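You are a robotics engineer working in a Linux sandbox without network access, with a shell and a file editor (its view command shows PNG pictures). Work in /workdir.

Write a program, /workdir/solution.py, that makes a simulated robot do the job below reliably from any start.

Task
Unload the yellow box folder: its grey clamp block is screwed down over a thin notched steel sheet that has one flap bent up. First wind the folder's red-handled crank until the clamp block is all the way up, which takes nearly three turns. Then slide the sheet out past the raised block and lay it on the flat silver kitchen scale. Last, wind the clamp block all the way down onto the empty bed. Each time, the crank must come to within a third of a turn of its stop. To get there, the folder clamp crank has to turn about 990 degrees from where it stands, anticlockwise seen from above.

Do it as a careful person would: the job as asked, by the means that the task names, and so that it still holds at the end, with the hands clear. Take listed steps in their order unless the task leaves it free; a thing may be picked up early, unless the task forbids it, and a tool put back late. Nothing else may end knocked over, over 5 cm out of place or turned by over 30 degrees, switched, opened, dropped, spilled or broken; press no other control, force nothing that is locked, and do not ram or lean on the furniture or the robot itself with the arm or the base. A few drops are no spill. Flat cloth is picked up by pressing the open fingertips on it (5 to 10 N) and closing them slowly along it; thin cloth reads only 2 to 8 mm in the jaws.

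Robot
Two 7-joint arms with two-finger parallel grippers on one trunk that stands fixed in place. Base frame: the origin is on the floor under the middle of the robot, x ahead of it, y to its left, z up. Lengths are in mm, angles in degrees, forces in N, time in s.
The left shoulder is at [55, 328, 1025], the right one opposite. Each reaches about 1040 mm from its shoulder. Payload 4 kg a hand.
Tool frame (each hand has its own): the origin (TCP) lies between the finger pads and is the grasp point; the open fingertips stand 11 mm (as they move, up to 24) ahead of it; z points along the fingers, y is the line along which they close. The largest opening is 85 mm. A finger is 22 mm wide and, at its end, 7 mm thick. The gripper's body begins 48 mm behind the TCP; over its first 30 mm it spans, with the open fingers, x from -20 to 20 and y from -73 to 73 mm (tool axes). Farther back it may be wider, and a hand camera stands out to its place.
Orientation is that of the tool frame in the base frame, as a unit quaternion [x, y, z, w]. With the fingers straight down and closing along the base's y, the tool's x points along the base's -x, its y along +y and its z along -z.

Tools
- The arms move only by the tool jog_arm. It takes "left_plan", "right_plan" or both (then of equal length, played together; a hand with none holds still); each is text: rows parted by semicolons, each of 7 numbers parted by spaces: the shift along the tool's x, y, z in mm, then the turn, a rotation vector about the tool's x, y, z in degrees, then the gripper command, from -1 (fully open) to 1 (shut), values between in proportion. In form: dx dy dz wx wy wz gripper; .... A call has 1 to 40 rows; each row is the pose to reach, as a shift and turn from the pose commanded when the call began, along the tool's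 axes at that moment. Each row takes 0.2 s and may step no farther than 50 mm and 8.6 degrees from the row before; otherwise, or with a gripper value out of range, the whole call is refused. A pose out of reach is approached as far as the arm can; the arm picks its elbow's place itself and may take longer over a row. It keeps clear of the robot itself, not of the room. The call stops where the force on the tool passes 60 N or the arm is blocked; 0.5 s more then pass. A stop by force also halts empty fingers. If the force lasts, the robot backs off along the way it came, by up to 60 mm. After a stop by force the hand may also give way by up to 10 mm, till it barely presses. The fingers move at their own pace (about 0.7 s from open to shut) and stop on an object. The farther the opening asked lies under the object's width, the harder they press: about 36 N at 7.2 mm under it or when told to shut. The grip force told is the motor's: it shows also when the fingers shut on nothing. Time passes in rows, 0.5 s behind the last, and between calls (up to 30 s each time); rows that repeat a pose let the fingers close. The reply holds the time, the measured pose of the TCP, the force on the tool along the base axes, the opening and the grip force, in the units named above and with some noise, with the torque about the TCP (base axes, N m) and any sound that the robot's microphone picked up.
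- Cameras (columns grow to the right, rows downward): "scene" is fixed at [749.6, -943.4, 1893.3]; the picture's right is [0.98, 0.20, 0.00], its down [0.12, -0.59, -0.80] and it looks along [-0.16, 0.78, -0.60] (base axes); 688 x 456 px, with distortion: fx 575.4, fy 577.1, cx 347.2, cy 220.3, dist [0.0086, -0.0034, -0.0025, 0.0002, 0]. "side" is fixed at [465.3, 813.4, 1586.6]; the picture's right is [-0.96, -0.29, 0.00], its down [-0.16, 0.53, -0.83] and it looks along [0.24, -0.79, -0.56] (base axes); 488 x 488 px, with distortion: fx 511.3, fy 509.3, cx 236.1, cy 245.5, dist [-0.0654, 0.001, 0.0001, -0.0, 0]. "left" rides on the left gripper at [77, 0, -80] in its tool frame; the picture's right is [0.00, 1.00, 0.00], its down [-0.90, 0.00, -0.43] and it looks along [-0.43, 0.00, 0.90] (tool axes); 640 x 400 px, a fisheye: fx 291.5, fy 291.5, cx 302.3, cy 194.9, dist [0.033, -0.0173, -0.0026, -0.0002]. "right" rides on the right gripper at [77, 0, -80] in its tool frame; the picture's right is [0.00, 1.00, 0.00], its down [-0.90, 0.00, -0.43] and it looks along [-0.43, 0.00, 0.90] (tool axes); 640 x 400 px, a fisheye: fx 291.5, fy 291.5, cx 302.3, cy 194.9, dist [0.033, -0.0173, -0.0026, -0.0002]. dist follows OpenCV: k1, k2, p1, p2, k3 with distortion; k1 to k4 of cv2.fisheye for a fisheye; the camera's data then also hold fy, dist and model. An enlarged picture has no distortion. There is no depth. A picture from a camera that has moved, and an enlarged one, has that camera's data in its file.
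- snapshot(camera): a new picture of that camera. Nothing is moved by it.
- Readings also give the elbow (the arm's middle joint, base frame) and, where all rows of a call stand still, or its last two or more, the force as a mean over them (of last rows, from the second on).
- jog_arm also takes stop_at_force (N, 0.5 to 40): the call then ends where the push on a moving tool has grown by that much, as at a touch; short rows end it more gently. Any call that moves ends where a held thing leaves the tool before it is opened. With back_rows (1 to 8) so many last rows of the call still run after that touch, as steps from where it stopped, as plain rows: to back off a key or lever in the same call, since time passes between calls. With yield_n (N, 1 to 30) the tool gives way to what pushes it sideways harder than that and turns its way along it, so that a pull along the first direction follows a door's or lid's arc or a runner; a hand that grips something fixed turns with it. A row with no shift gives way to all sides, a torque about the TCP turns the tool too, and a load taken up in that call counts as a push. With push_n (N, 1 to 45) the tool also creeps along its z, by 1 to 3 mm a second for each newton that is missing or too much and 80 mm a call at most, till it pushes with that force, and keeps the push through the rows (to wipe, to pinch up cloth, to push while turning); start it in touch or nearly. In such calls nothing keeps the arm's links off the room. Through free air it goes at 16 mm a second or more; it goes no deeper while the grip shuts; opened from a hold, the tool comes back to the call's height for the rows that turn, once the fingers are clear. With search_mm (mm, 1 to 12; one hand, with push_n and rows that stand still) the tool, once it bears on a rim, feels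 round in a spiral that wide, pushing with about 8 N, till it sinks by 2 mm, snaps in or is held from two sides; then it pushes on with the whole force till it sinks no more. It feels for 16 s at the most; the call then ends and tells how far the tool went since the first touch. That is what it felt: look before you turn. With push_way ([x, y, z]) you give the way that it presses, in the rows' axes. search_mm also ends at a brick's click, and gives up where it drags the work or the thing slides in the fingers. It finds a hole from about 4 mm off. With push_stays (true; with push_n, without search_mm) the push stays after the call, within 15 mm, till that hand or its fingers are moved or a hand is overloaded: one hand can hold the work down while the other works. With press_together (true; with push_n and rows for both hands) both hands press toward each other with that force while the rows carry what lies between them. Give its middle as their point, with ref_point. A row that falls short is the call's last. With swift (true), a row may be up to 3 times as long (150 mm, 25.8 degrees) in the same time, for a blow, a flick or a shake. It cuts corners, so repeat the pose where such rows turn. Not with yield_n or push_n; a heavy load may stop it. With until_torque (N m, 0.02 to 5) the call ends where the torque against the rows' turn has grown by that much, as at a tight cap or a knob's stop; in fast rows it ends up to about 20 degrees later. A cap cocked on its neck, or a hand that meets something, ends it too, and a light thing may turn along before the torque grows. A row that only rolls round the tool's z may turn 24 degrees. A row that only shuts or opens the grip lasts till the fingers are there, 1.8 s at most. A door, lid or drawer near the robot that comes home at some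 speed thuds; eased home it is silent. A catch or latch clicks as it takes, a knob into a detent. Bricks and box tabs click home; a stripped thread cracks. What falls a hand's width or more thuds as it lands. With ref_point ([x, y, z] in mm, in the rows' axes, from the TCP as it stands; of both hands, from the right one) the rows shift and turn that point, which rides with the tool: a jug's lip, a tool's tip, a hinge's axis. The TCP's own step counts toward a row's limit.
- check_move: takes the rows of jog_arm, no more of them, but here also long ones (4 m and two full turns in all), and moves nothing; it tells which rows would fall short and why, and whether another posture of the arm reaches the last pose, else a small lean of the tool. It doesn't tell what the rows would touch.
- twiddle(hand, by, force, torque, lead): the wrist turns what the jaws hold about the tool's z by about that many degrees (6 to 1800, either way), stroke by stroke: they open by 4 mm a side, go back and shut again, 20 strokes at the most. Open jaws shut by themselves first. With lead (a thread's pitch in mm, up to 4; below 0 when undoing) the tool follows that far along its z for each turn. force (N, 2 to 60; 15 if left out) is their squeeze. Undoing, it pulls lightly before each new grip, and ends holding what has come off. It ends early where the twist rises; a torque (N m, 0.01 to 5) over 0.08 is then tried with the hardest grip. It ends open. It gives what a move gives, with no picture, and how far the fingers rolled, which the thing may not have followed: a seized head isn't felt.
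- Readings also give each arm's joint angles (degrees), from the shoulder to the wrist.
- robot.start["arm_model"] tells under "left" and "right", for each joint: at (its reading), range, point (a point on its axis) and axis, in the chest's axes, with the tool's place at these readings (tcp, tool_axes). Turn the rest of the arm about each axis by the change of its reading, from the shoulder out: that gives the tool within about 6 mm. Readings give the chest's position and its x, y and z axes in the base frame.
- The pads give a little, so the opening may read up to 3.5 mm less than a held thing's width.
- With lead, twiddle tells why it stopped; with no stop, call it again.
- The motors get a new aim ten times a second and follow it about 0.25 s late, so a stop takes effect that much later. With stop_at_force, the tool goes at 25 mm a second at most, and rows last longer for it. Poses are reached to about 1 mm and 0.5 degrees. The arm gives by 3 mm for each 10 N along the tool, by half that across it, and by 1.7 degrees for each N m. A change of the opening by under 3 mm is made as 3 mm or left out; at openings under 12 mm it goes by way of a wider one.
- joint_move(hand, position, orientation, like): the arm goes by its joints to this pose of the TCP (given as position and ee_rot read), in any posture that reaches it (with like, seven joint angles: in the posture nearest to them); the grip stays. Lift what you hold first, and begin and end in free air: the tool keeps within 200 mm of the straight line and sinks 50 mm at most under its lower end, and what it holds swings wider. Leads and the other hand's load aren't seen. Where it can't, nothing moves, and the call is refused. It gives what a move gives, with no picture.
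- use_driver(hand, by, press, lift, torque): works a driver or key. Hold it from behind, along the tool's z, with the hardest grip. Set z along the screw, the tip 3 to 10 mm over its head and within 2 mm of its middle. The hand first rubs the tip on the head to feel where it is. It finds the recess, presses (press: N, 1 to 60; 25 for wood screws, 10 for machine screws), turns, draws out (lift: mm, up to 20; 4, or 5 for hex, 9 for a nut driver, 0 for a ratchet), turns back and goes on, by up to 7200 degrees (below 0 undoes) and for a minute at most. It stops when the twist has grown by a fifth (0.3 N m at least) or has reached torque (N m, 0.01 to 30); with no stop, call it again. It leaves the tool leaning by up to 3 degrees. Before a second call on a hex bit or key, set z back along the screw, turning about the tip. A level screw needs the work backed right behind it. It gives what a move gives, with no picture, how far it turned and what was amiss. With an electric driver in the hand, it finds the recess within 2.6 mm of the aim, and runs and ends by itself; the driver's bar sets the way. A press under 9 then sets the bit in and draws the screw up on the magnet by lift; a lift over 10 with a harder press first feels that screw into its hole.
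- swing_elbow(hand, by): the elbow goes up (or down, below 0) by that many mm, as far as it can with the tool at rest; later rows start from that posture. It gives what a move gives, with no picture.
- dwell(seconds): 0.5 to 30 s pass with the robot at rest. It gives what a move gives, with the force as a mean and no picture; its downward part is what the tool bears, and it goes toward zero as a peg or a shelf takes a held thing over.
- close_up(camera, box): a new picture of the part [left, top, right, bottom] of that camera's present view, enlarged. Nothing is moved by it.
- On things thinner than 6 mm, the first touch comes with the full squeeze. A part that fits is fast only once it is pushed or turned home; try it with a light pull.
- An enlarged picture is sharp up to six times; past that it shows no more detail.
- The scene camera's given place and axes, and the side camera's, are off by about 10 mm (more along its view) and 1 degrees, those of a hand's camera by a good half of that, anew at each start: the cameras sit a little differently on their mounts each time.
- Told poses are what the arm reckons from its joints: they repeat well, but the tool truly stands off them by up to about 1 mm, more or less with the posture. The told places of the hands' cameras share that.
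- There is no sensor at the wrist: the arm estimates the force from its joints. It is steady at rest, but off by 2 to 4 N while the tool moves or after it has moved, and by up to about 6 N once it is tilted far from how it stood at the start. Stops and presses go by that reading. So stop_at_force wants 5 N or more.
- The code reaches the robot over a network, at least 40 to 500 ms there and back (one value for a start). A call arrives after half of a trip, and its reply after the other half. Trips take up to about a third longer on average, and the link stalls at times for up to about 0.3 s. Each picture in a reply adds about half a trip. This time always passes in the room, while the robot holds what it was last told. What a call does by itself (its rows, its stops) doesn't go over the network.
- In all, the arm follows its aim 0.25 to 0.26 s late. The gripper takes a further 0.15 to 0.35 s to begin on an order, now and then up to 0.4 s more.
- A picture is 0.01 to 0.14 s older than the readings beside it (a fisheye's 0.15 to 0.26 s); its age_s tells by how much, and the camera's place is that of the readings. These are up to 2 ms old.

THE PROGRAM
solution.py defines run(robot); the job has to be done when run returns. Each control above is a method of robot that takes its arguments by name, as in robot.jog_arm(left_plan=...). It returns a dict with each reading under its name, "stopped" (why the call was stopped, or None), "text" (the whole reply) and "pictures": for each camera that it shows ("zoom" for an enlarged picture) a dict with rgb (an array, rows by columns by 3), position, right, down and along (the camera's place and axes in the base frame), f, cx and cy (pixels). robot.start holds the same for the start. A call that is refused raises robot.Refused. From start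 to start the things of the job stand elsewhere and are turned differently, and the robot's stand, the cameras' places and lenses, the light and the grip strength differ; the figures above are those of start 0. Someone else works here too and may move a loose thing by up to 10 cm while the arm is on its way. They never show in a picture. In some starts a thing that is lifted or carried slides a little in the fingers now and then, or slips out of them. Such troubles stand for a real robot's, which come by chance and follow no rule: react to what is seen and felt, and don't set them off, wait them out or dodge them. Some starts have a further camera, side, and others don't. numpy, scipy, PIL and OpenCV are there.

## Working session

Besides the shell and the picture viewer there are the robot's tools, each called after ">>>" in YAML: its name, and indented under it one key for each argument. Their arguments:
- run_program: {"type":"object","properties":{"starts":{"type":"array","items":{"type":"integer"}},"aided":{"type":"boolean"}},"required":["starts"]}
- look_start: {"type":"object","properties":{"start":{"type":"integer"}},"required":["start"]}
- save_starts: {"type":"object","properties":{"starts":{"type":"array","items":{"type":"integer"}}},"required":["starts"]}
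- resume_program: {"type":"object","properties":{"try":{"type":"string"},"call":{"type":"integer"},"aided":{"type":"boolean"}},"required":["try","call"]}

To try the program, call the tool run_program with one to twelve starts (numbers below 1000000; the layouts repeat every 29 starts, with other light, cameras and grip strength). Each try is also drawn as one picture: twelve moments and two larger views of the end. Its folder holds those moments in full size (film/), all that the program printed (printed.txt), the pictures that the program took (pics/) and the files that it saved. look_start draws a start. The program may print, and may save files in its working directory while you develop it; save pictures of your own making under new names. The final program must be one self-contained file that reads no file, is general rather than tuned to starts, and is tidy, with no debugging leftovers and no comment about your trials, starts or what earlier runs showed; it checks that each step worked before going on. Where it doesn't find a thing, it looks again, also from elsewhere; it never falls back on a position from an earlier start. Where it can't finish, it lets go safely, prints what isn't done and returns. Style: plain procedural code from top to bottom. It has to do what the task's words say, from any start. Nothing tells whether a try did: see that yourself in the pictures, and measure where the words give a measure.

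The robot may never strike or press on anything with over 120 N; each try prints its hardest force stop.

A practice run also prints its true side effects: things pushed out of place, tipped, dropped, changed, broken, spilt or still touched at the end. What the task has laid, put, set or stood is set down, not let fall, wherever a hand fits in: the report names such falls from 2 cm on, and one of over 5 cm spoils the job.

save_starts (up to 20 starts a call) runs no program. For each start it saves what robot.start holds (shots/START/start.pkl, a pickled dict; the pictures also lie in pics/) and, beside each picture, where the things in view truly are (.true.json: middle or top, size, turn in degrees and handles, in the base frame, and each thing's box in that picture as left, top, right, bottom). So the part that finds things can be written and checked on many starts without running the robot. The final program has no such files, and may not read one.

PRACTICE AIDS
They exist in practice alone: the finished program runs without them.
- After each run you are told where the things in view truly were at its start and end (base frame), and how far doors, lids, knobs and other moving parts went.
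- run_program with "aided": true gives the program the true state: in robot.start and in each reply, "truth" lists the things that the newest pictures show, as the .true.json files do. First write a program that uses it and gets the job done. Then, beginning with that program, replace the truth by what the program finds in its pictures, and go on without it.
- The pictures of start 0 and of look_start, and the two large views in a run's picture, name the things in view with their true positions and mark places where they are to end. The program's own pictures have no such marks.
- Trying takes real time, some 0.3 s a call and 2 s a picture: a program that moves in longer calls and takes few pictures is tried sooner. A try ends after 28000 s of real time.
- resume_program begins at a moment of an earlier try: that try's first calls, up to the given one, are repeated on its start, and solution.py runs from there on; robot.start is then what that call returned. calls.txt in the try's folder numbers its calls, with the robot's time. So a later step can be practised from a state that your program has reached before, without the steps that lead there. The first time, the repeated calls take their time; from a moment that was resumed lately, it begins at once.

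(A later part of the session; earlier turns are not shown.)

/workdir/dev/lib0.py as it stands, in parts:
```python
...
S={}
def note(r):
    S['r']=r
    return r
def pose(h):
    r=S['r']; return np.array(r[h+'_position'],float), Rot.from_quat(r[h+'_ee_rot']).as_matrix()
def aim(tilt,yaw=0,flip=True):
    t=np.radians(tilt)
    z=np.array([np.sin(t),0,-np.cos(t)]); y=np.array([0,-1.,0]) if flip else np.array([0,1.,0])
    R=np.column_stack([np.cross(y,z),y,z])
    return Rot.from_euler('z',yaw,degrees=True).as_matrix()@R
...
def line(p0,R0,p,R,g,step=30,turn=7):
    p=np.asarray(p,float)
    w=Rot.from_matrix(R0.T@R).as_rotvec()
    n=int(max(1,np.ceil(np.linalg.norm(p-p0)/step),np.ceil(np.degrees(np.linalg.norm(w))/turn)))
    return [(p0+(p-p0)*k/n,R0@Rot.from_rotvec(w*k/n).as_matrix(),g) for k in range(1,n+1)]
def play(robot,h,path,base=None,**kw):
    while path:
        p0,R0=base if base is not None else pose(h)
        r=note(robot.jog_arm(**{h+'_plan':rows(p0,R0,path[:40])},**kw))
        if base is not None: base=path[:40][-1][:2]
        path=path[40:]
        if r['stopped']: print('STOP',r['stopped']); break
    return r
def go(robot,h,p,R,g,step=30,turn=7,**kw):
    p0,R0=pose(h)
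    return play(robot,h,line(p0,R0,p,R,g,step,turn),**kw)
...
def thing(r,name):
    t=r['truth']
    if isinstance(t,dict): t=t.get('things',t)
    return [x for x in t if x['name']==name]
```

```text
[{'name': 'notched steel blank', 'centre': [642.0, -121.0, 878.0], 'size': [180.0, 110.0, 1.0], 'yaw': 55.0, 'tilt': 0, 'foot_top_z': [878.0, 879.0]}]
grip t 99.5 [679.1, 257.2, 1212.4] F [-0.5, -2.4, 0.9] M [0.29, -0.01, 0.34] w 23.2 38.2 q [-43.3, 29.0, -85.3, 89.2, 73.3, 51.3, -58.8] None
945 1.8 d 10.7 rad -1.1 tan 7.1 z -0.5 [ 2.4 -1.4 -0.2] 22.7 39.1 101.2
900 7.0 d 17.5 rad 5.1 tan 9.5 z -0.6 [-1.5 -8.2 -0.1] 22.7 39.0 102.8
855 4.7 d 7.9 rad 1.3 tan 7.2 z 1.2 [-0.8 -3.9  0.1] 23.2 38.9 104.4
810 3.8 d -0.5 rad -0.2 tan 8.3 z -0.3 [-1.5 -0.1 -0.1] 23.5 38.0 106.0
765 3.4 d -9.4 rad 0.3 tan 4.8 z 0.8 [ 0.3  3.1 -0.2] 23.2 37.9 107.6
720 7.1 d -15.2 rad 9.4 tan 7.5 z 0.4 [5.2 8.9 0. ] 24.1 35.9 109.2
675 0.8 d -9.5 rad 5.6 tan 4.6 z 0.5 [4.4 0.7 0.8] 23.2 37.4 110.8
630 -0.1 d -1.1 rad 1.0 tan 7.3 z 0.4 [4.1 0.  1.3] 23.5 38.6 112.5
585 -0.1 d 7.4 rad -4.0 tan 5.9 z 0.9 [3.7 0.5 1.3] 22.7 38.6 114.1
540 5.8 d 13.8 rad -0.6 tan 9.0 z 0.9 [ 1.2 -6.6  1.7] 22.7 39.0 115.7
495 5.0 d 8.1 rad -0.1 tan 7.6 z 0.1 [-1.  -4.5  1.7] 23.2 38.5 117.3
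450 3.8 d -0.9 rad 0.1 tan 8.2 z 1.3 [-1.1 -0.1  1.4] 23.5 38.1 119.0
405 3.6 d -9.6 rad -0.6 tan 4.2 z 0.1 [0.5 3.2 1.8] 23.2 38.3 120.6
360 6.6 d -15.0 rad 9.4 tan 7.4 z -0.5 [6.  8.2 1.7] 24.4 35.3 122.2
315 0.7 d -9.1 rad 5.8 tan 5.2 z 0.3 [4.  0.8 2. ] 23.2 37.6 123.8
270 -0.3 d -0.5 rad 1.5 tan 7.6 z 0.4 [3.5 0.  2.6] 23.2 38.2 125.4
225 0.0 d 6.7 rad -6.1 tan 6.9 z 0.2 [4.4 0.1 2.7] 22.7 38.8 127.0
180 6.0 d 13.1 rad -1.7 tan 7.5 z 0.6 [ 1.9 -7.   3. ] 22.7 39.0 128.6
135 3.8 d 7.9 rad -0.8 tan 5.9 z 0.1 [ 0.2 -3.2  2.7] 23.2 38.7 130.2
90 3.9 d -0.5 rad 0.5 tan 7.4 z 0.8 [-1.5 -0.1  2.7] 23.5 38.7 131.8
45 3.6 d -9.9 rad -1.1 tan 4.4 z 0.6 [0.8 3.  2.9] 23.2 37.8 133.5
0 6.4 d -15.1 rad 10.2 tan 5.6 z 0.0 [6.1 8.1 2.6] 24.9 35.2 135.1
-45 1.0 d -8.6 rad 4.6 tan 4.2 z 1.8 [3.5 0.7 2.9] 23.2 37.9 136.7
STOP stopped in row 5 (left hand): the force on the tool changed by as much as was asked; the commanded pose now lies on the row's line, as far along as the tool got
-105 15.0 d 0.9 rad -0.9 tan 2.6 z 0.3 [24.1 -2.4  3.7] 23.2 38.6 140.5

start 8: the program ran to its end; ended at 138 s after 86 calls; force stops 0; side effects: none; picture: runs/006_start8/film.png
truly, at the start (base frame, mm): folder clamp crank middle [719.0, 130.0, 1141.0], turned to 90.0 degrees (shut 0.0, open 1080.0); notched steel blank middle [630.0, 130.0, 961.0], turned 90.0 degrees; kitchen scale middle [660.0, -330.0, 869.0], turned 0.0 degrees; end flap middle [630.0, 220.0, 984.0], turned to 90.0 degrees (shut 0.0, open 90.0); long flap middle [552.0, 130.0, 961.0], turned to 0.0 degrees (shut 0.0, open 90.0); folder apron lever middle [540.0, 130.0, 942.0], turned to -0.0 degrees (shut 0.0, open 93.0); folder clamp finger middle [678.0, 130.0, 989.0], slid to 2.0 (shut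 0.0, open 24.0); long flap middle [709.0, 130.0, 962.0], turned to 3.2 degrees (shut 0.0, open 90.0); kitchen scale tare button middle [715.0, -416.0, 879.0], slid to -0.0 (shut 0.0, open 2.0); end flap middle [630.0, 17.0, 961.0], turned to 1.0 degrees (shut 0.0, open 90.0)
truly, at the end (base frame, mm): folder clamp crank middle [682.0, 93.0, 1139.0], turned to 0.0 degrees (shut 0.0, open 1080.0); notched steel blank middle [640.0, -322.0, 878.0], turned 56.0 degrees; kitchen scale middle [660.0, -330.0, 869.0], turned 0.0 degrees; folder clamp finger middle [678.0, 130.0, 987.0], slid to -0.0 (shut 0.0, open 24.0); folder apron lever middle [540.0, 130.0, 942.0], turned to -0.0 degrees (shut 0.0, open 93.0); long flap middle [575.0, -278.0, 878.0], turned to -0.0 degrees (shut 0.0, open 90.0); end flap middle [576.0, -416.0, 879.0], turned to 1.0 degrees (shut 0.0, open 90.0); end flap middle [691.0, -248.0, 902.0], turned to 89.9 degrees (shut 0.0, open 90.0); long flap middle [705.0, -366.0, 880.0], turned to 3.2 degrees (shut 0.0, open 90.0); kitchen scale tare button middle [715.0, -416.0, 879.0], slid to -0.0 (shut 0.0, open 2.0)
truly, parts that move: folder clamp crank turns from 0 (shut) to 1080 (open) degrees: 90 at the start, -0 to 1080 on the way, 0 at the end; end flap turns from 0 (shut) to 90 (open) degrees: 90 at the start, 90 to 90 on the way, 90 at the end; long flap turns from 0 (shut) to 90 (open) degrees: 0 at the start, 0 to 0 on the way, -0 at the end; folder apron lever turns from 0 (shut) to 93 (open) degrees: -0 at the start, -0 to -0 on the way, -0 at the end; folder clamp finger slides from 0 (shut) to 24 (open) mm: 2 at the start, -0 to 24 on the way, -0 at the end; long flap turns from 0 (shut) to 90 (open) degrees: 3.2 at the start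, 3.2 to 3.2 on the way, 3.2 at the end; kitchen scale tare button slides from 0 (shut) to 2 (open) mm: -0 at the start, -0 to -0 on the way, -0 at the end; end flap turns from 0 (shut) to 90 (open) degrees: 1 at the start, 1 to 1 on the way, 1 at the end
1 22.6 q [24.8, 62.1, -47.8, 66.1, 89.8, 37.3, -65.2] None
[{'name': 'notched steel blank', 'centre': [643.0, -318.0, 878.0], 'size': [180.0, 110.0, 1.0], 'yaw': 55.0, 'tilt': 0, 'foot_top_z': [878.0, 879.0]}]
open t 86.8 [675.1, -229.1, 902.8] F [0.0, 1.8, 2.2] M [-0.24, -0.25, 0.14] w 29.9 0.0 q [25.3, 62.2, -46.8, 66.4, 90.6, 37.2, -66.9] None
[{'name': 'notched steel blank', 'centre': [640.0, -322.0, 878.0], 'size': [180.0, 110.0, 1.0], 'yaw': 56.0, 'tilt': 0, 'foot_top_z': [878.0, 879.0]}]
grip t 95.8 [680.9, 56.8, 1213.7] F [-1.3, -0.1, -1.8] M [-0.2, -0.33, 0.15] w 22.7 29.6 q [-1.8, 25.2, -53.6, 78.1, 65.5, 49.2, -60.3] None
945 1.0 d 8.5 rad -0.6 tan 6.8 z 0.2 [ 2.1 -1.1  0.6] 23.0 29.8 97.4
900 2.8 d 15.7 rad 0.5 tan 4.5 z -1.4 [-0.7 -3.4  0.2] 22.7 29.9 99.0
855 4.5 d 11.9 rad 2.1 tan 7.8 z 0.6 [-2.5 -4.2  0.3] 22.7 29.6 100.5
810 1.8 d 3.7 rad -0.4 tan 6.2 z 1.2 [-0.9 -0.6 -0.1] 22.7 30.0 102.1
765 1.9 d -4.5 rad -2.5 tan 5.5 z 0.2 [-1.2  1.2 -0.2] 23.8 28.6 103.7
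720 5.2 d -11.0 rad 0.6 tan 6.8 z 0.2 [ 2.1  6.2 -0.1] 23.0 27.9 105.2
675 5.0 d -7.2 rad 3.7 tan 7.7 z -0.5 [ 4.9  4.3 -0.3] 23.0 29.1 106.8
630 1.0 d 0.2 rad 3.1 tan 4.5 z -1.2 [ 1.9 -0.5 -0.1] 23.0 29.2 108.4
585 1.1 d 8.6 rad -1.2 tan 5.4 z -2.5 [ 2.2 -1.   0.1] 23.0 29.8 110.0
540 3.4 d 15.2 rad 2.2 tan 5.2 z -1.4 [-0.3 -3.9  0.1] 22.7 29.9 111.5
495 3.5 d 11.7 rad 4.7 tan 7.9 z -0.3 [-2.3 -3.3  0. ] 22.7 29.4 113.1
450 1.7 d 3.9 rad 0.3 tan 7.1 z -1.9 [-1.1 -0.5 -0.1] 22.7 29.9 114.7
405 2.0 d -4.7 rad -2.1 tan 6.8 z -2.3 [-1.   1.3 -0.3] 23.0 29.4 116.2
360 4.7 d -11.1 rad 1.6 tan 5.5 z -0.4 [ 2.3  5.6 -0.3] 23.0 28.6 117.8
315 4.9 d -7.2 rad 3.4 tan 9.1 z 0.8 [ 4.9  4.2 -0.2] 23.0 28.8 119.4
270 1.2 d 1.0 rad 2.2 tan 5.3 z -0.1 [ 2.1 -0.3 -0.2] 23.0 29.2 121.0
225 0.9 d 8.3 rad -1.2 tan 6.0 z -1.7 [ 2.3 -1.  -0.1] 23.0 29.3 122.5
180 2.9 d 15.5 rad -0.5 tan 5.2 z -1.7 [-0.5 -3.3 -0.2] 22.7 29.5 124.1
135 4.3 d 12.2 rad 2.7 tan 8.3 z -2.5 [-2.9 -4.3 -0.2] 22.7 29.9 125.7
90 2.6 d 3.1 rad -0.8 tan 6.0 z -0.6 [-1.3 -0.3 -0.3] 22.7 29.5 127.2
45 2.7 d -6.3 rad -2.7 tan 6.5 z -0.3 [-0.4  1.9 -0.2] 23.0 28.5 128.8
0 5.9 d -12.5 rad 2.4 tan 6.9 z 0.3 [ 3.7  6.8 -0.2] 23.0 28.5 130.4
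-45 4.7 d -7.6 rad 4.0 tan 8.1 z 0.7 [5.2 4.  0. ] 23.0 28.7 132.0
STOP stopped in row 5 (left hand): the force on the tool changed by as much as was asked; the commanded pose now lies on the row's line, as far along as the tool got
-105 15.0 d 1.8 rad -1.4 tan 3.6 z -1.5 [21.3 -3.1  0.2] 22.7 29.9 135.9

start 14: the program ran to its end; ended at 137 s after 86 calls; force stops 0; side effects: none; picture: runs/006_start14/film.png
truly, at the start (base frame, mm): folder clamp crank middle [869.0, 280.0, 1141.0], turned to 90.0 degrees (shut 0.0, open 1080.0); notched steel blank middle [780.0, 280.0, 961.0], turned 90.0 degrees; kitchen scale middle [810.0, -180.0, 869.0], turned 0.0 degrees; folder apron lever middle [690.0, 280.0, 942.0], turned to -0.0 degrees (shut 0.0, open 93.0); long flap middle [702.0, 280.0, 961.0], turned to 0.0 degrees (shut 0.0, open 90.0); end flap middle [780.0, 370.0, 984.0], turned to 90.0 degrees (shut 0.0, open 90.0)
truly, at the end (base frame, mm): folder clamp crank middle [832.0, 243.0, 1139.0], turned to 0.1 degrees (shut 0.0, open 1080.0); notched steel blank middle [781.0, -168.0, 878.0], turned 60.0 degrees; kitchen scale middle [810.0, -180.0, 869.0], turned 0.0 degrees; folder clamp finger middle [828.0, 280.0, 987.0], slid to 0.0 (shut 0.0, open 24.0); folder apron lever middle [690.0, 280.0, 942.0], turned to -0.0 degrees (shut 0.0, open 93.0); end flap middle [724.0, -265.0, 879.0], turned to 1.0 degrees (shut 0.0, open 90.0)
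truly, parts that move: folder clamp crank turns from 0 (shut) to 1080 (open) degrees: 90 at the start, 0 to 1079.9 on the way, 0.1 at the end; folder apron lever turns from 0 (shut) to 93 (open) degrees: -0 at the start, -0 to -0 on the way, -0 at the end; long flap turns from 0 (shut) to 90 (open) degrees: 0 at the start, 0 to 0.5 on the way, 0.5 at the end; end flap turns from 0 (shut) to 90 (open) degrees: 90 at the start, 1 to 90 on the way, 1 at the end; folder clamp finger slides from 0 (shut) to 24 (open) mm: 2 at the start, -0 to 24 on the way, 0 at the end; long flap turns from 0 (shut) to 90 (open) degrees: 3.2 at the start, 3.2 to 3.2 on the way, 3.2 at the end; end flap turns from 0 (shut) to 90 (open) degrees: 90 at the start, 90 to 90 on the way, 90 at the end; end flap turns from 0 (shut) to 90 (open) degrees: 1 at the start, 1 to 1 on the way, 1 at the end
0.34, 0.02] w 0.8 22.7 q [14.3, 59.4, -23.3, 68.2, -46.5, -4.9, 67.7] None
[{'name': 'notched steel blank', 'centre': [794.0, -169.0, 878.0], 'size': [180.0, 110.0, 1.0], 'yaw': 55.0, 'tilt': 0, 'foot_top_z': [878.0, 879.0]}]
open t 85.7 [827.7, -77.1, 900.2] F [0.8, 4.2, 11.1] M [-0.37, -0.31, 0.06] w 30.8 0.8 q [16.2, 59.5, -19.2, 67.5, -47.6, -3.0, 66.2] None
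[{'name': 'notched steel blank', 'centre': [781.0, -168.0, 878.0], 'size': [180.0, 110.0, 1.0], 'yaw': 60.0, 'tilt': 0, 'foot_top_z': [878.0, 879.0]}]
grip t 95.4 [829.1, 207.6, 1214.1] F [-2.0, 1.5, 1.9] M [-0.32, -0.35, -0.04] w 23.2 29.9 q [1.8, 32.3, -21.9, 58.2, -144.4, -40.3, 150.4] None
945 0.1 d 10.3 rad -4.2 tan 2.6 z 3.5 [0.5 0.3 0.9] 22.8 29.6 97.0
900 5.4 d 16.6 rad 3.9 tan 4.5 z 2.3 [-1.6 -6.4  0.6] 22.8 30.1 98.5
855 3.3 d 11.0 rad 2.8 tan 5.4 z 0.5 [-2.6 -2.8  0.7] 22.8 30.0 100.0
810 3.3 d 2.9 rad 0.4 tan 8.5 z 2.8 [-3.5 -0.   0.6] 22.8 29.6 101.6
765 3.1 d -5.7 rad -1.3 tan 6.4 z 3.5 [-2.1  2.8  0.5] 23.2 28.8 103.1
720 6.0 d -9.5 rad 1.5 tan 6.6 z 2.4 [0.5 7.8 0.5] 23.2 28.7 104.7
675 3.7 d -3.7 rad -0.6 tan 5.4 z 2.0 [1.3 3.8 0. ] 23.7 29.4 106.2
630 2.8 d 5.0 rad -1.1 tan 6.2 z 1.8 [1.6 0.6 0. ] 22.8 29.8 107.8
585 1.9 d 12.6 rad -0.9 tan 2.6 z 1.4 [ 0.2 -1.2  0. ] 22.8 29.6 109.3
540 5.4 d 17.1 rad 4.7 tan 4.6 z 1.9 [-2.1 -6.3 -0.1] 22.8 29.5 110.9
495 3.4 d 10.5 rad 3.0 tan 5.6 z 0.4 [-2.1 -2.8 -0.2] 22.8 29.3 112.4
450 3.1 d 2.5 rad 2.7 tan 8.4 z 1.9 [-3.1  0.2 -0.2] 22.8 29.9 114.0
405 2.6 d -6.3 rad -0.1 tan 5.9 z 2.3 [-1.5  2.5 -0.1] 23.2 28.2 115.5
360 5.1 d -10.3 rad 0.4 tan 10.8 z 0.7 [ 1.3  6.8 -0.3] 23.2 28.9 117.0
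315 1.9 d -5.7 rad -0.4 tan 5.7 z 1.8 [ 1.3  1.9 -0.5] 23.2 28.8 118.6
270 1.9 d 2.6 rad -2.0 tan 5.5 z 2.5 [ 2.   0.4 -0.1] 22.8 29.9 120.1
225 1.3 d 11.4 rad -4.2 tan 3.0 z 1.1 [ 1.4 -0.9 -0.3] 22.8 29.4 121.7
180 5.7 d 16.4 rad 0.6 tan 3.6 z 0.9 [-1.4 -6.6 -0.4] 22.8 29.7 123.2
135 4.9 d 10.2 rad 3.7 tan 5.4 z 1.3 [-2.8 -4.4 -0.1] 22.8 29.6 124.8
90 3.7 d 0.9 rad 1.8 tan 10.5 z 0.6 [-2.5 -0.  -0.3] 22.8 30.1 126.3
45 3.3 d -6.7 rad -0.8 tan 8.3 z 2.6 [-1.1  2.8 -0.3] 23.2 28.4 127.9
0 4.8 d -10.4 rad 2.1 tan 8.8 z 0.7 [ 1.4  6.3 -0.2] 23.2 28.6 129.4
-45 1.4 d -5.7 rad 0.5 tan 5.9 z 1.1 [ 1.3  1.5 -0.4] 23.2 29.0 131.0
STOP stopped in row 5 (left hand): the force on the tool changed by as much as was asked; the commanded pose now lies on the row's line, as far along as the tool got
-105 15.0 d 3.8 rad -2.4 tan -0.1 z 1.3 [20.8 -2.2  0.1] 23.2 29.6 134.7

start 20: the program ran to its end; ended at 140 s after 86 calls; force stops 0; side effects: none; picture: runs/006_start20/film.png
truly, at the start (base frame, mm): folder clamp crank middle [769.0, 130.0, 1141.0], turned to 90.0 degrees (shut 0.0, open 1080.0); notched steel blank middle [680.0, 130.0, 961.0], turned 90.0 degrees; kitchen scale middle [710.0, -330.0, 869.0], turned 0.0 degrees; long flap middle [602.0, 130.0, 961.0], turned to 0.0 degrees (shut 0.0, open 90.0); folder apron lever middle [590.0, 130.0, 942.0], turned to -0.0 degrees (shut 0.0, open 93.0); end flap middle [680.0, 220.0, 984.0], turned to 90.0 degrees (shut 0.0, open 90.0); folder clamp finger middle [728.0, 130.0, 989.0], slid to 2.0 (shut 0.0, open 24.0)
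truly, at the end (base frame, mm): folder clamp crank middle [732.0, 93.0, 1139.0], turned to -0.0 degrees (shut 0.0, open 1080.0); notched steel blank middle [691.0, -320.0, 878.0], turned 55.0 degrees; kitchen scale middle [710.0, -330.0, 869.0], turned 0.0 degrees; folder clamp finger middle [728.0, 130.0, 987.0], slid to -0.0 (shut 0.0, open 24.0); folder apron lever middle [590.0, 130.0, 942.0], turned to -0.0 degrees (shut 0.0, open 93.0); long flap middle [627.0, -275.0, 878.0], turned to -0.0 degrees (shut 0.0, open 90.0); end flap middle [627.0, -413.0, 879.0], turned to 1.0 degrees (shut 0.0, open 90.0); end flap middle [743.0, -246.0, 902.0], turned to 89.9 degrees (shut 0.0, open 90.0)
truly, parts that move: folder clamp crank turns from 0 (shut) to 1080 (open) degrees: 90 at the start, 0 to 1080 on the way, -0 at the end; long flap turns from 0 (shut) to 90 (open) degrees: 0 at the start, 0 to 0 on the way, -0 at the end; folder apron lever turns from 0 (shut) to 93 (open) degrees: -0 at the start, -0 to -0 on the way, -0 at the end; end flap turns from 0 (shut) to 90 (open) degrees: 90 at the start, 90 to 90 on the way, 90 at the end; folder clamp finger slides from 0 (shut) to 24 (open) mm: 2 at the start, -0 to 24 on the way, -0 at the end; end flap turns from 0 (shut) to 90 (open) degrees: 90 at the start, 90 to 90 on the way, 90 at the end; long flap turns from 0 (shut) to 90 (open) degrees: 3.2 at the start, 3.2 to 3.2 on the way, 3.2 at the end; end flap turns from 0 (shut) to 90 (open) degrees: 1 at the start, 1 to 1 on the way, 1 at the end
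 1.1 21.0 q [27.3, 62.6, -36.5, 60.0, 82.9, 27.6, -61.8] None
[{'name': 'notched steel blank', 'centre': [692.0, -319.0, 878.0], 'size': [180.0, 110.0, 1.0], 'yaw': 55.0, 'tilt': 0, 'foot_top_z': [878.0, 879.0]}]
open t 87.9 [723.9, -230.2, 902.2] F [0.5, 0.0, 2.1] M [0.01, 0.21, -0.11] w 30.0 0.0 q [27.4, 63.2, -37.1, 59.3, 81.4, 28.7, -59.7] None
[{'name': 'notched steel blank', 'centre': [691.0, -320.0, 878.0], 'size': [180.0, 110.0, 1.0], 'yaw': 55.0, 'tilt': 0, 'foot_top_z': [878.0, 879.0]}]
grip t 96.9 [730.2, 57.9, 1212.5] F [-2.4, 0.4, -0.8] M [-0.23, -0.06, -0.3] w 22.9 29.0 q [7.4, 27.7, -37.8, 69.6, 56.6, 45.6, -51.8] None
945 1.9 d 9.1 rad -0.7 tan 6.2 z -0.3 [ 2.8 -1.  -0.7] 23.3 28.7 98.5
900 5.0 d 16.2 rad 0.4 tan 5.4 z 0.1 [-1.2 -5.1 -0.7] 22.9 28.8 100.1
855 5.6 d 11.6 rad 1.8 tan 8.4 z -0.5 [-3.2 -4.6 -0.1] 22.9 29.0 101.7
810 1.9 d 3.9 rad 2.1 tan 4.3 z -0.5 [-1.1  0.5 -0.5] 22.9 28.7 103.3
765 1.7 d -5.4 rad -1.0 tan 2.0 z -0.2 [-0.3  1.7 -0.4] 23.3 27.7 104.9
720 4.7 d -11.7 rad 4.8 tan 4.4 z 0.4 [ 2.9  6.2 -0.4] 22.9 27.0 106.5
675 4.1 d -8.7 rad 6.8 tan 6.8 z 0.5 [ 5.5  4.1 -0.4] 23.3 28.0 108.1
630 0.2 d -1.4 rad 1.5 tan 5.3 z 1.2 [ 2.8  0.1 -0.3] 23.3 27.8 109.7
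585 0.2 d 7.7 rad -3.5 tan 5.8 z -0.6 [ 3.2 -0.1 -0.5] 23.3 28.9 111.3
540 3.0 d 14.3 rad -3.9 tan 5.7 z -0.5 [ 0.7 -3.2 -0.3] 22.9 28.6 112.9
495 5.7 d 11.9 rad 1.3 tan 7.6 z 0.5 [-3.5 -4.6  0. ] 22.9 28.6 114.5
450 3.2 d 1.9 rad -1.0 tan 3.8 z 0.6 [-1.1  0.2 -0.2] 22.9 28.5 116.1
405 2.5 d -5.8 rad -0.9 tan 4.7 z 0.3 [-0.9  2.7 -0.2] 23.3 27.8 117.7
360 4.4 d -11.9 rad 3.1 tan 4.1 z 0.7 [ 3.   5.9 -0.1] 22.9 28.0 119.3
315 4.3 d -8.2 rad 4.2 tan 6.7 z 1.3 [ 5.1  4.6 -0.6] 23.3 28.2 120.9
270 0.9 d -0.1 rad 1.9 tan 5.3 z 0.5 [ 2.5  0.4 -0.4] 23.3 29.0 122.5
225 1.3 d 8.5 rad -2.6 tan 6.2 z 0.7 [ 3.4 -0.5 -0.4] 23.3 28.8 124.1
180 4.2 d 15.2 rad -0.9 tan 4.6 z -0.1 [-0.3 -4.4 -0.3] 22.9 28.8 125.7
135 5.6 d 11.6 rad 2.4 tan 7.1 z 0.0 [-3.2 -4.5  0. ] 22.9 28.9 127.2
90 2.6 d 2.6 rad -0.7 tan 4.4 z 0.3 [-0.8  0.4 -0.3] 22.9 28.3 128.9
45 2.8 d -6.0 rad -0.6 tan 4.9 z 0.0 [-0.6  3.  -0.3] 23.3 27.5 130.4
0 4.6 d -11.9 rad 3.1 tan 4.7 z -0.8 [ 3.1  6.2 -0.5] 23.3 27.8 132.0
-45 4.3 d -7.3 rad 3.0 tan 6.3 z 1.0 [ 4.2  4.6 -0.4] 23.3 27.9 133.6
STOP stopped in row 5 (left hand): the force on the tool changed by as much as was asked; the commanded pose now lies on the row's line, as far along as the tool got
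-105 15.0 d 1.6 rad -0.1 tan 4.0 z 0.0 [21.8 -2.2 -0.3] 22.9 28.5 137.4
```

```bash
cd /workdir; for d in $(ls -d runs/* | tail -8); do echo $d; grep -c STOP $d/printed.txt; grep -E "^(450|540|630) " $d/printed.txt | cut -c1-70 | head -3; grep -E "^\[?\{" $d/printed.txt | sed -E "s/.*'name': '([a-z]+).*'centre': (\[[^]]*\]).*'yaw': ([-0-9.]+), 'tilt': ([0-9]+).*/\1 \2 \3 \4/" | tr '\n' ';' | sed 's/notched//g; s/\.0//g'; echo; done
```

```text
runs/006_start1
2
450 -0.6 d 2.8 rad -4.3 tan -5.2 z 2.8 [ 2.1 -0.1 -0.2] 23.2 43.3 32.7
540 -8.7 d 16.7 rad 1.8 tan -6.0 z 4.2 [-0.8 10.6 -0.6] 22.8 44.0 36.2
630 -4.0 d 0.9 rad 2.6 tan -8.4 z 1.9 [-3.9  0.2 -0.9] 23.2 43.5 39.7
 [589, 231, 964] 90 0; [546, 232, 962] 90 0; [505, 233, 963] 90 1; [506, 231, 988] 90 0; [504, -97, 987] 90 1;kitchen [660, -230, 869] 0 0; [645, -218, 909] 55 0; [644, -219, 888] 55 1; [645, -218, 882] 55 1; [644, -219, 880] 55 0; [642, -219, 879] 55 0; [645, -218, 879] 55 0; [645, -218, 878] 55 0; [643, -221, 878] 55 0;
runs/006_start14
2
450 -2.6 d 3.9 rad 1.3 tan -5.6 z 5.1 [ 2.5  0.2 -0.9] 22.8 29.7 29.6
540 -7.9 d 17.1 rad 5.2 tan -10.7 z 3.5 [-1.1  9.9 -1.6] 22.8 30.2 32.
630 -4.6 d -0.2 rad -2.0 tan -9.8 z 2.5 [-3.2  0.3 -1.3] 23.2 29.1 35.
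 [738, 282, 964] 90 0; [696, 282, 963] 90 0; [655, 282, 963] 90 0; [654, 282, 988] 90 0; [655, -48, 990] 90 0;kitchen [810, -180, 869] 0 0; [794, -169, 904] 55 1; [793, -168, 881] 55 1; [792, -169, 880] 55 1; [793, -169, 879] 55 0; [793, -169, 878] 55 0; [794, -169, 878] 55 0; [794, -169, 878] 55 0; [781, -168, 878] 60 0;
runs/006_start2
2
450 -0.7 d 3.5 rad -3.8 tan -7.4 z 3.1 [ 1.9  0.1 -0.1] 22.9 40.4 29.3
540 -10.1 d 16.0 rad 1.5 tan -9.6 z 4.4 [-0.2 12.5 -0.8] 22.9 40.5 32.
630 -5.3 d -1.5 rad 2.8 tan -7.3 z 4.4 [-3.9 -0.5 -0.8] 23.1 40.0 35.6
 [588, 182, 963] 90 0; [546, 183, 962] 90 0; [504, 181, 964] 90 0; [504, 183, 986] 90 0; [505, -148, 988] 90 0;kitchen [660, -280, 869] 0 0; [645, -267, 907] 55 0; [643, -267, 887] 55 0; [643, -267, 881] 55 0; [644, -268, 879] 55 0; [644, -267, 879] 55 0; [643, -267, 879] 55 0; [643, -268, 878] 55 0; [641, -271, 878] 55 0;
runs/006_start20
2
450 -1.9 d 5.2 rad -0.1 tan -5.1 z -1.9 [1.7 0.9 0.8] 22.9 28.6 30.9
540 -3.0 d 15.9 rad 3.2 tan -5.0 z -2.0 [-1.   4.4  0.5] 22.9 28.6 34.
630 -1.9 d 2.2 rad -1.3 tan -5.5 z -1.7 [-2.7  1.   0.9] 23.3 28.8 37.
 [636, 131, 963] 90 0; [596, 132, 962] 90 1; [553, 130, 963] 90 0; [553, 132, 989] 90 0; [551, -198, 987] 90 1;kitchen [710, -330, 869] 0 0; [693, -318, 907] 55 1; [691, -318, 889] 55 1; [694, -317, 881] 55 1; [691, -319, 881] 55 1; [692, -318, 879] 55 0; [693, -318, 878] 55 0; [692, -319, 878] 55 0; [691, -320, 878] 55 0;
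runs/006_start3
2
450 -1.1 d 3.5 rad -0.7 tan -5.7 z 0.7 [ 2.1  0.4 -1.3] 22.8 27.8 35.6
540 -9.5 d 16.1 rad 5.8 tan -11.1 z -0.2 [-0.1 12.4 -1.9] 22.8 27.4 39
630 -4.2 d -0.9 rad -1.3 tan -5.0 z -0.3 [-2.5  0.6 -1.4] 23.2 27.5 43
 [738, 132, 964] 90 0; [695, 131, 963] 90 0; [654, 131, 964] 90 0; [654, 132, 987] 90 1; [654, -199, 988] 90 1;kitchen [810, -330, 869] 0 0; [792, -319, 904] 55 1; [792, -319, 884] 55 1; [792, -318, 880] 55 1; [793, -320, 879] 55 1; [793, -319, 879] 55 0; [793, -319, 878] 55 0; [793, -319, 878] 55 0; [786, -319, 878] 57 0;
runs/006_start5
2
450 0.4 d 0.9 rad -2.0 tan -3.8 z 0.8 [ 2.3 -0.1  0.4] 23.1 21.7 35.0
540 -7.7 d 14.7 rad 3.6 tan -6.2 z -0.7 [1.3 9.8 0.1] 23.1 22.1 38.8
630 -3.4 d -0.8 rad -0.6 tan -7.7 z -1.7 [-1.4  0.1  0.3] 23.7 21.4 42
 [688, 181, 963] 90 1; [645, 182, 962] 90 1; [605, 182, 962] 90 0; [605, 182, 988] 90 0; [601, -149, 989] 89 0;kitchen [760, -280, 869] 0 0; [744, -269, 909] 55 1; [742, -268, 888] 55 1; [745, -269, 884] 55 1; [743, -268, 880] 55 0; [743, -268, 879] 55 0; [743, -268, 879] 55 0; [743, -269, 878] 55 0; [743, -270, 878] 55 0;
runs/006_start7
2
450 -1.2 d 2.8 rad -1.0 tan -9.5 z 1.4 [ 2.2  0.  -0.2] 23.2 38.4 29.2
540 -6.7 d 17.8 rad 1.0 tan -7.1 z 1.1 [-1.8  8.  -0.5] 22.7 38.1 32.4
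630 -4.3 d 1.8 rad 1.0 tan -9.1 z 2.7 [-3.8  0.2 -0.7] 22.7 39.0 35.6
 [588, 333, 964] 90 0; [546, 332, 964] 90 0; [505, 331, 963] 90 0; [504, 332, 988] 90 0; [505, 1, 987] 90 0;kitchen [660, -130, 869] 0 0; [643, -118, 909] 55 0; [642, -118, 888] 55 1; [642, -117, 883] 55 0; [644, -119, 881] 55 0; [643, -118, 879] 55 0; [643, -118, 879] 55 0; [643, -118, 878] 55 0; [642, -121, 878] 55 0;
runs/006_start8
2
450 1.6 d -0.5 rad -5.6 tan -6.9 z -3.3 [ 3.3 -1.   0.9] 23.0 29.8 30.
540 -10.6 d 13.7 rad 1.1 tan -9.9 z -2.6 [ 2.2 12.8  0.7] 23.0 30.1 33
630 -5.5 d -3.0 rad 3.3 tan -6.6 z -2.7 [-2.9 -0.4  0.9] 23.8 29.2 36.
 [587, 132, 962] 90 1; [546, 132, 962] 90 0; [503, 132, 963] 90 0; [504, 133, 987] 90 0; [504, -198, 989] 90 0;kitchen [660, -330, 869] 0 0; [643, -317, 907] 55 0; [643, -318, 886] 55 0; [643, -318, 882] 55 1; [643, -317, 879] 55 0; [644, -319, 879] 55 0; [643, -318, 878] 55 0; [643, -318, 878] 55 0; [640, -322, 878] 56 0;
```

```bash
cd /workdir; cat > dev/e4.py <<'E'
def run(robot):
    note(robot.start)
    c=np.array(thing(robot.start,'folder clamp crank')[0]['pivot'])
    h='left'; V={}; LOG=[]
    def snap(tag,zoom=None,cam='left'):
        r=robot.snapshot(camera=cam)
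        V[tag]=dict(pic=r['pictures'][cam],truth=r['truth'],pose=pose(h),w=S['r']['left_grip_width'])
        if zoom: V[tag]['zoom']=robot.close_up(camera=cam,box=zoom)['pictures']['zoom']
        b=thing(r,'notched steel blank'); k=thing(r,'kitchen scale')
        LOG.append('%s %s %s w%.1f'%(tag,b and (b[0]['centre'],b[0]['yaw'],b[0]['tilt']),k and (k[0]['centre'],k[0]['yaw']),S['r']['left_grip_width']))
    def view(tag,p,t,y,roll=0,zoom=None,g=-1):
        R=aim(t,y)@Rot.from_euler('z',roll,degrees=True).as_matrix()
        p0,R0=pose(h); path=line(p0,R0,p,R,g); play(robot,h,path+path[-1:]*2); snap(tag,zoom)
    yaw=np.degrees(np.arctan2(c[1]-330,c[0]-60))*0.5
    R=aim(55,yaw); fw=np.array([np.cos(np.radians(yaw)),np.sin(np.radians(yaw)),0])
    def at(a):
        u=np.array([np.cos(np.radians(a)),np.sin(np.radians(a)),0])
        return np.array([c[0],c[1],1191.+8*a/360])+73*u+fw*(12*(u@fw)-3)
    def wind(a,b):
        s=np.sign(b-a)
        go(robot,h,at(a)-R[:,2]*80,R,-0.3); snap('prehandle')
        go(robot,h,at(a),R,-0.3,step=20)
        go(robot,h,at(a),R,1); snap('handle')
        while a*s<b*s:
            st=min(330,abs(b-a))*s
            r=play(robot,h,[(at(a+k*st/33),R,1) for k in range(1,34)],base=(at(a),R)); a+=st
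            if r['stopped']: break
        p,_=pose(h)
        go(robot,h,p,R,-0.3); 
        go(robot,h,p-R[:,2]*90,R,-0.3)
    note(robot.joint_move(hand=h,position=[450,330,1280],orientation=list(Rot.from_matrix(aim(68,-8)).as_quat()),like=[10,-20,10,110,0,40,0]))
    view('g1',[450,330,1280],68,-8)
    view('g2',[450,150,1280],68,-8)
    view('f1',c+[-220,-60,70],72,5,-30)
    view('f2',c+[-210,170,60],70,-30,0)
    view('f3',c+[-160,40,140],42,-8,30)
    wind(0,990)
    snap('scene0',cam='scene')
    tilt=np.interp(c[0],[682,832],[47,58])
    Rs=aim(tilt,0); g=np.array([c[0]-52-26,c[1]+90,991.])
    view('s0',c+[-190,-40,70],52,0,zoom=[130,30,470,370])
    view('s1',c+[-190,20,-40],tilt,0,zoom=[130,30,470,370])
    view('s2',c+[-150,170,-50],tilt,-25,zoom=[130,30,470,370])
    view('s3',g-Rs[:,2]*70,tilt,0,g=0.3)
    go(robot,h,g,Rs,0.3,step=12)
    go(robot,h,g,Rs,1); snap('held0')
    p=g+[0,2,3]
    go(robot,h,p,Rs,1)
    p=p-[130,0,0]; go(robot,h,p,Rs,1,step=10); snap('held1')
    p=p+[0,0,35]; go(robot,h,p,Rs,1,step=10); snap('held2'); snap('scene1',cam='scene')
    p=p+[0,-170,0]; go(robot,h,p,Rs,1,step=15); snap('held3')
    p=p+[0,-170,0]; go(robot,h,p,Rs,1,step=15); snap('held4')
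    k=thing(robot.snapshot(camera='scene'),'kitchen scale')[0]
    Z=Rot.from_euler('z',-35,degrees=True).as_matrix(); Rp=Z@Rs
    q=np.array(k['centre'])*[1,1,0]+Z@np.array([-26-21,90,878+31.])
    go(robot,h,q+[0,0,30],Rp,1,step=15,turn=4); snap('held5')
    go(robot,h,q,Rp,1,step=6)
    go(robot,h,q,Rp,0.5)
    go(robot,h,q+[0,0,40]-Rp[:,2]*20,Rp,0.5)
    view('p1',np.array(k['centre'])+[-130,70,170],50,-30,zoom=[130,30,470,370])
    view('p2',np.array(k['centre'])+[-140,140,250],50,-30)
    snap('scene2',cam='scene')
    pickle.dump(V,open('views.pkl','wb')); open('log.txt','w').write('\n'.join(LOG))
E
cat dev/lib0.py dev/e4.py > solution.py
```

```text
(no output)
```

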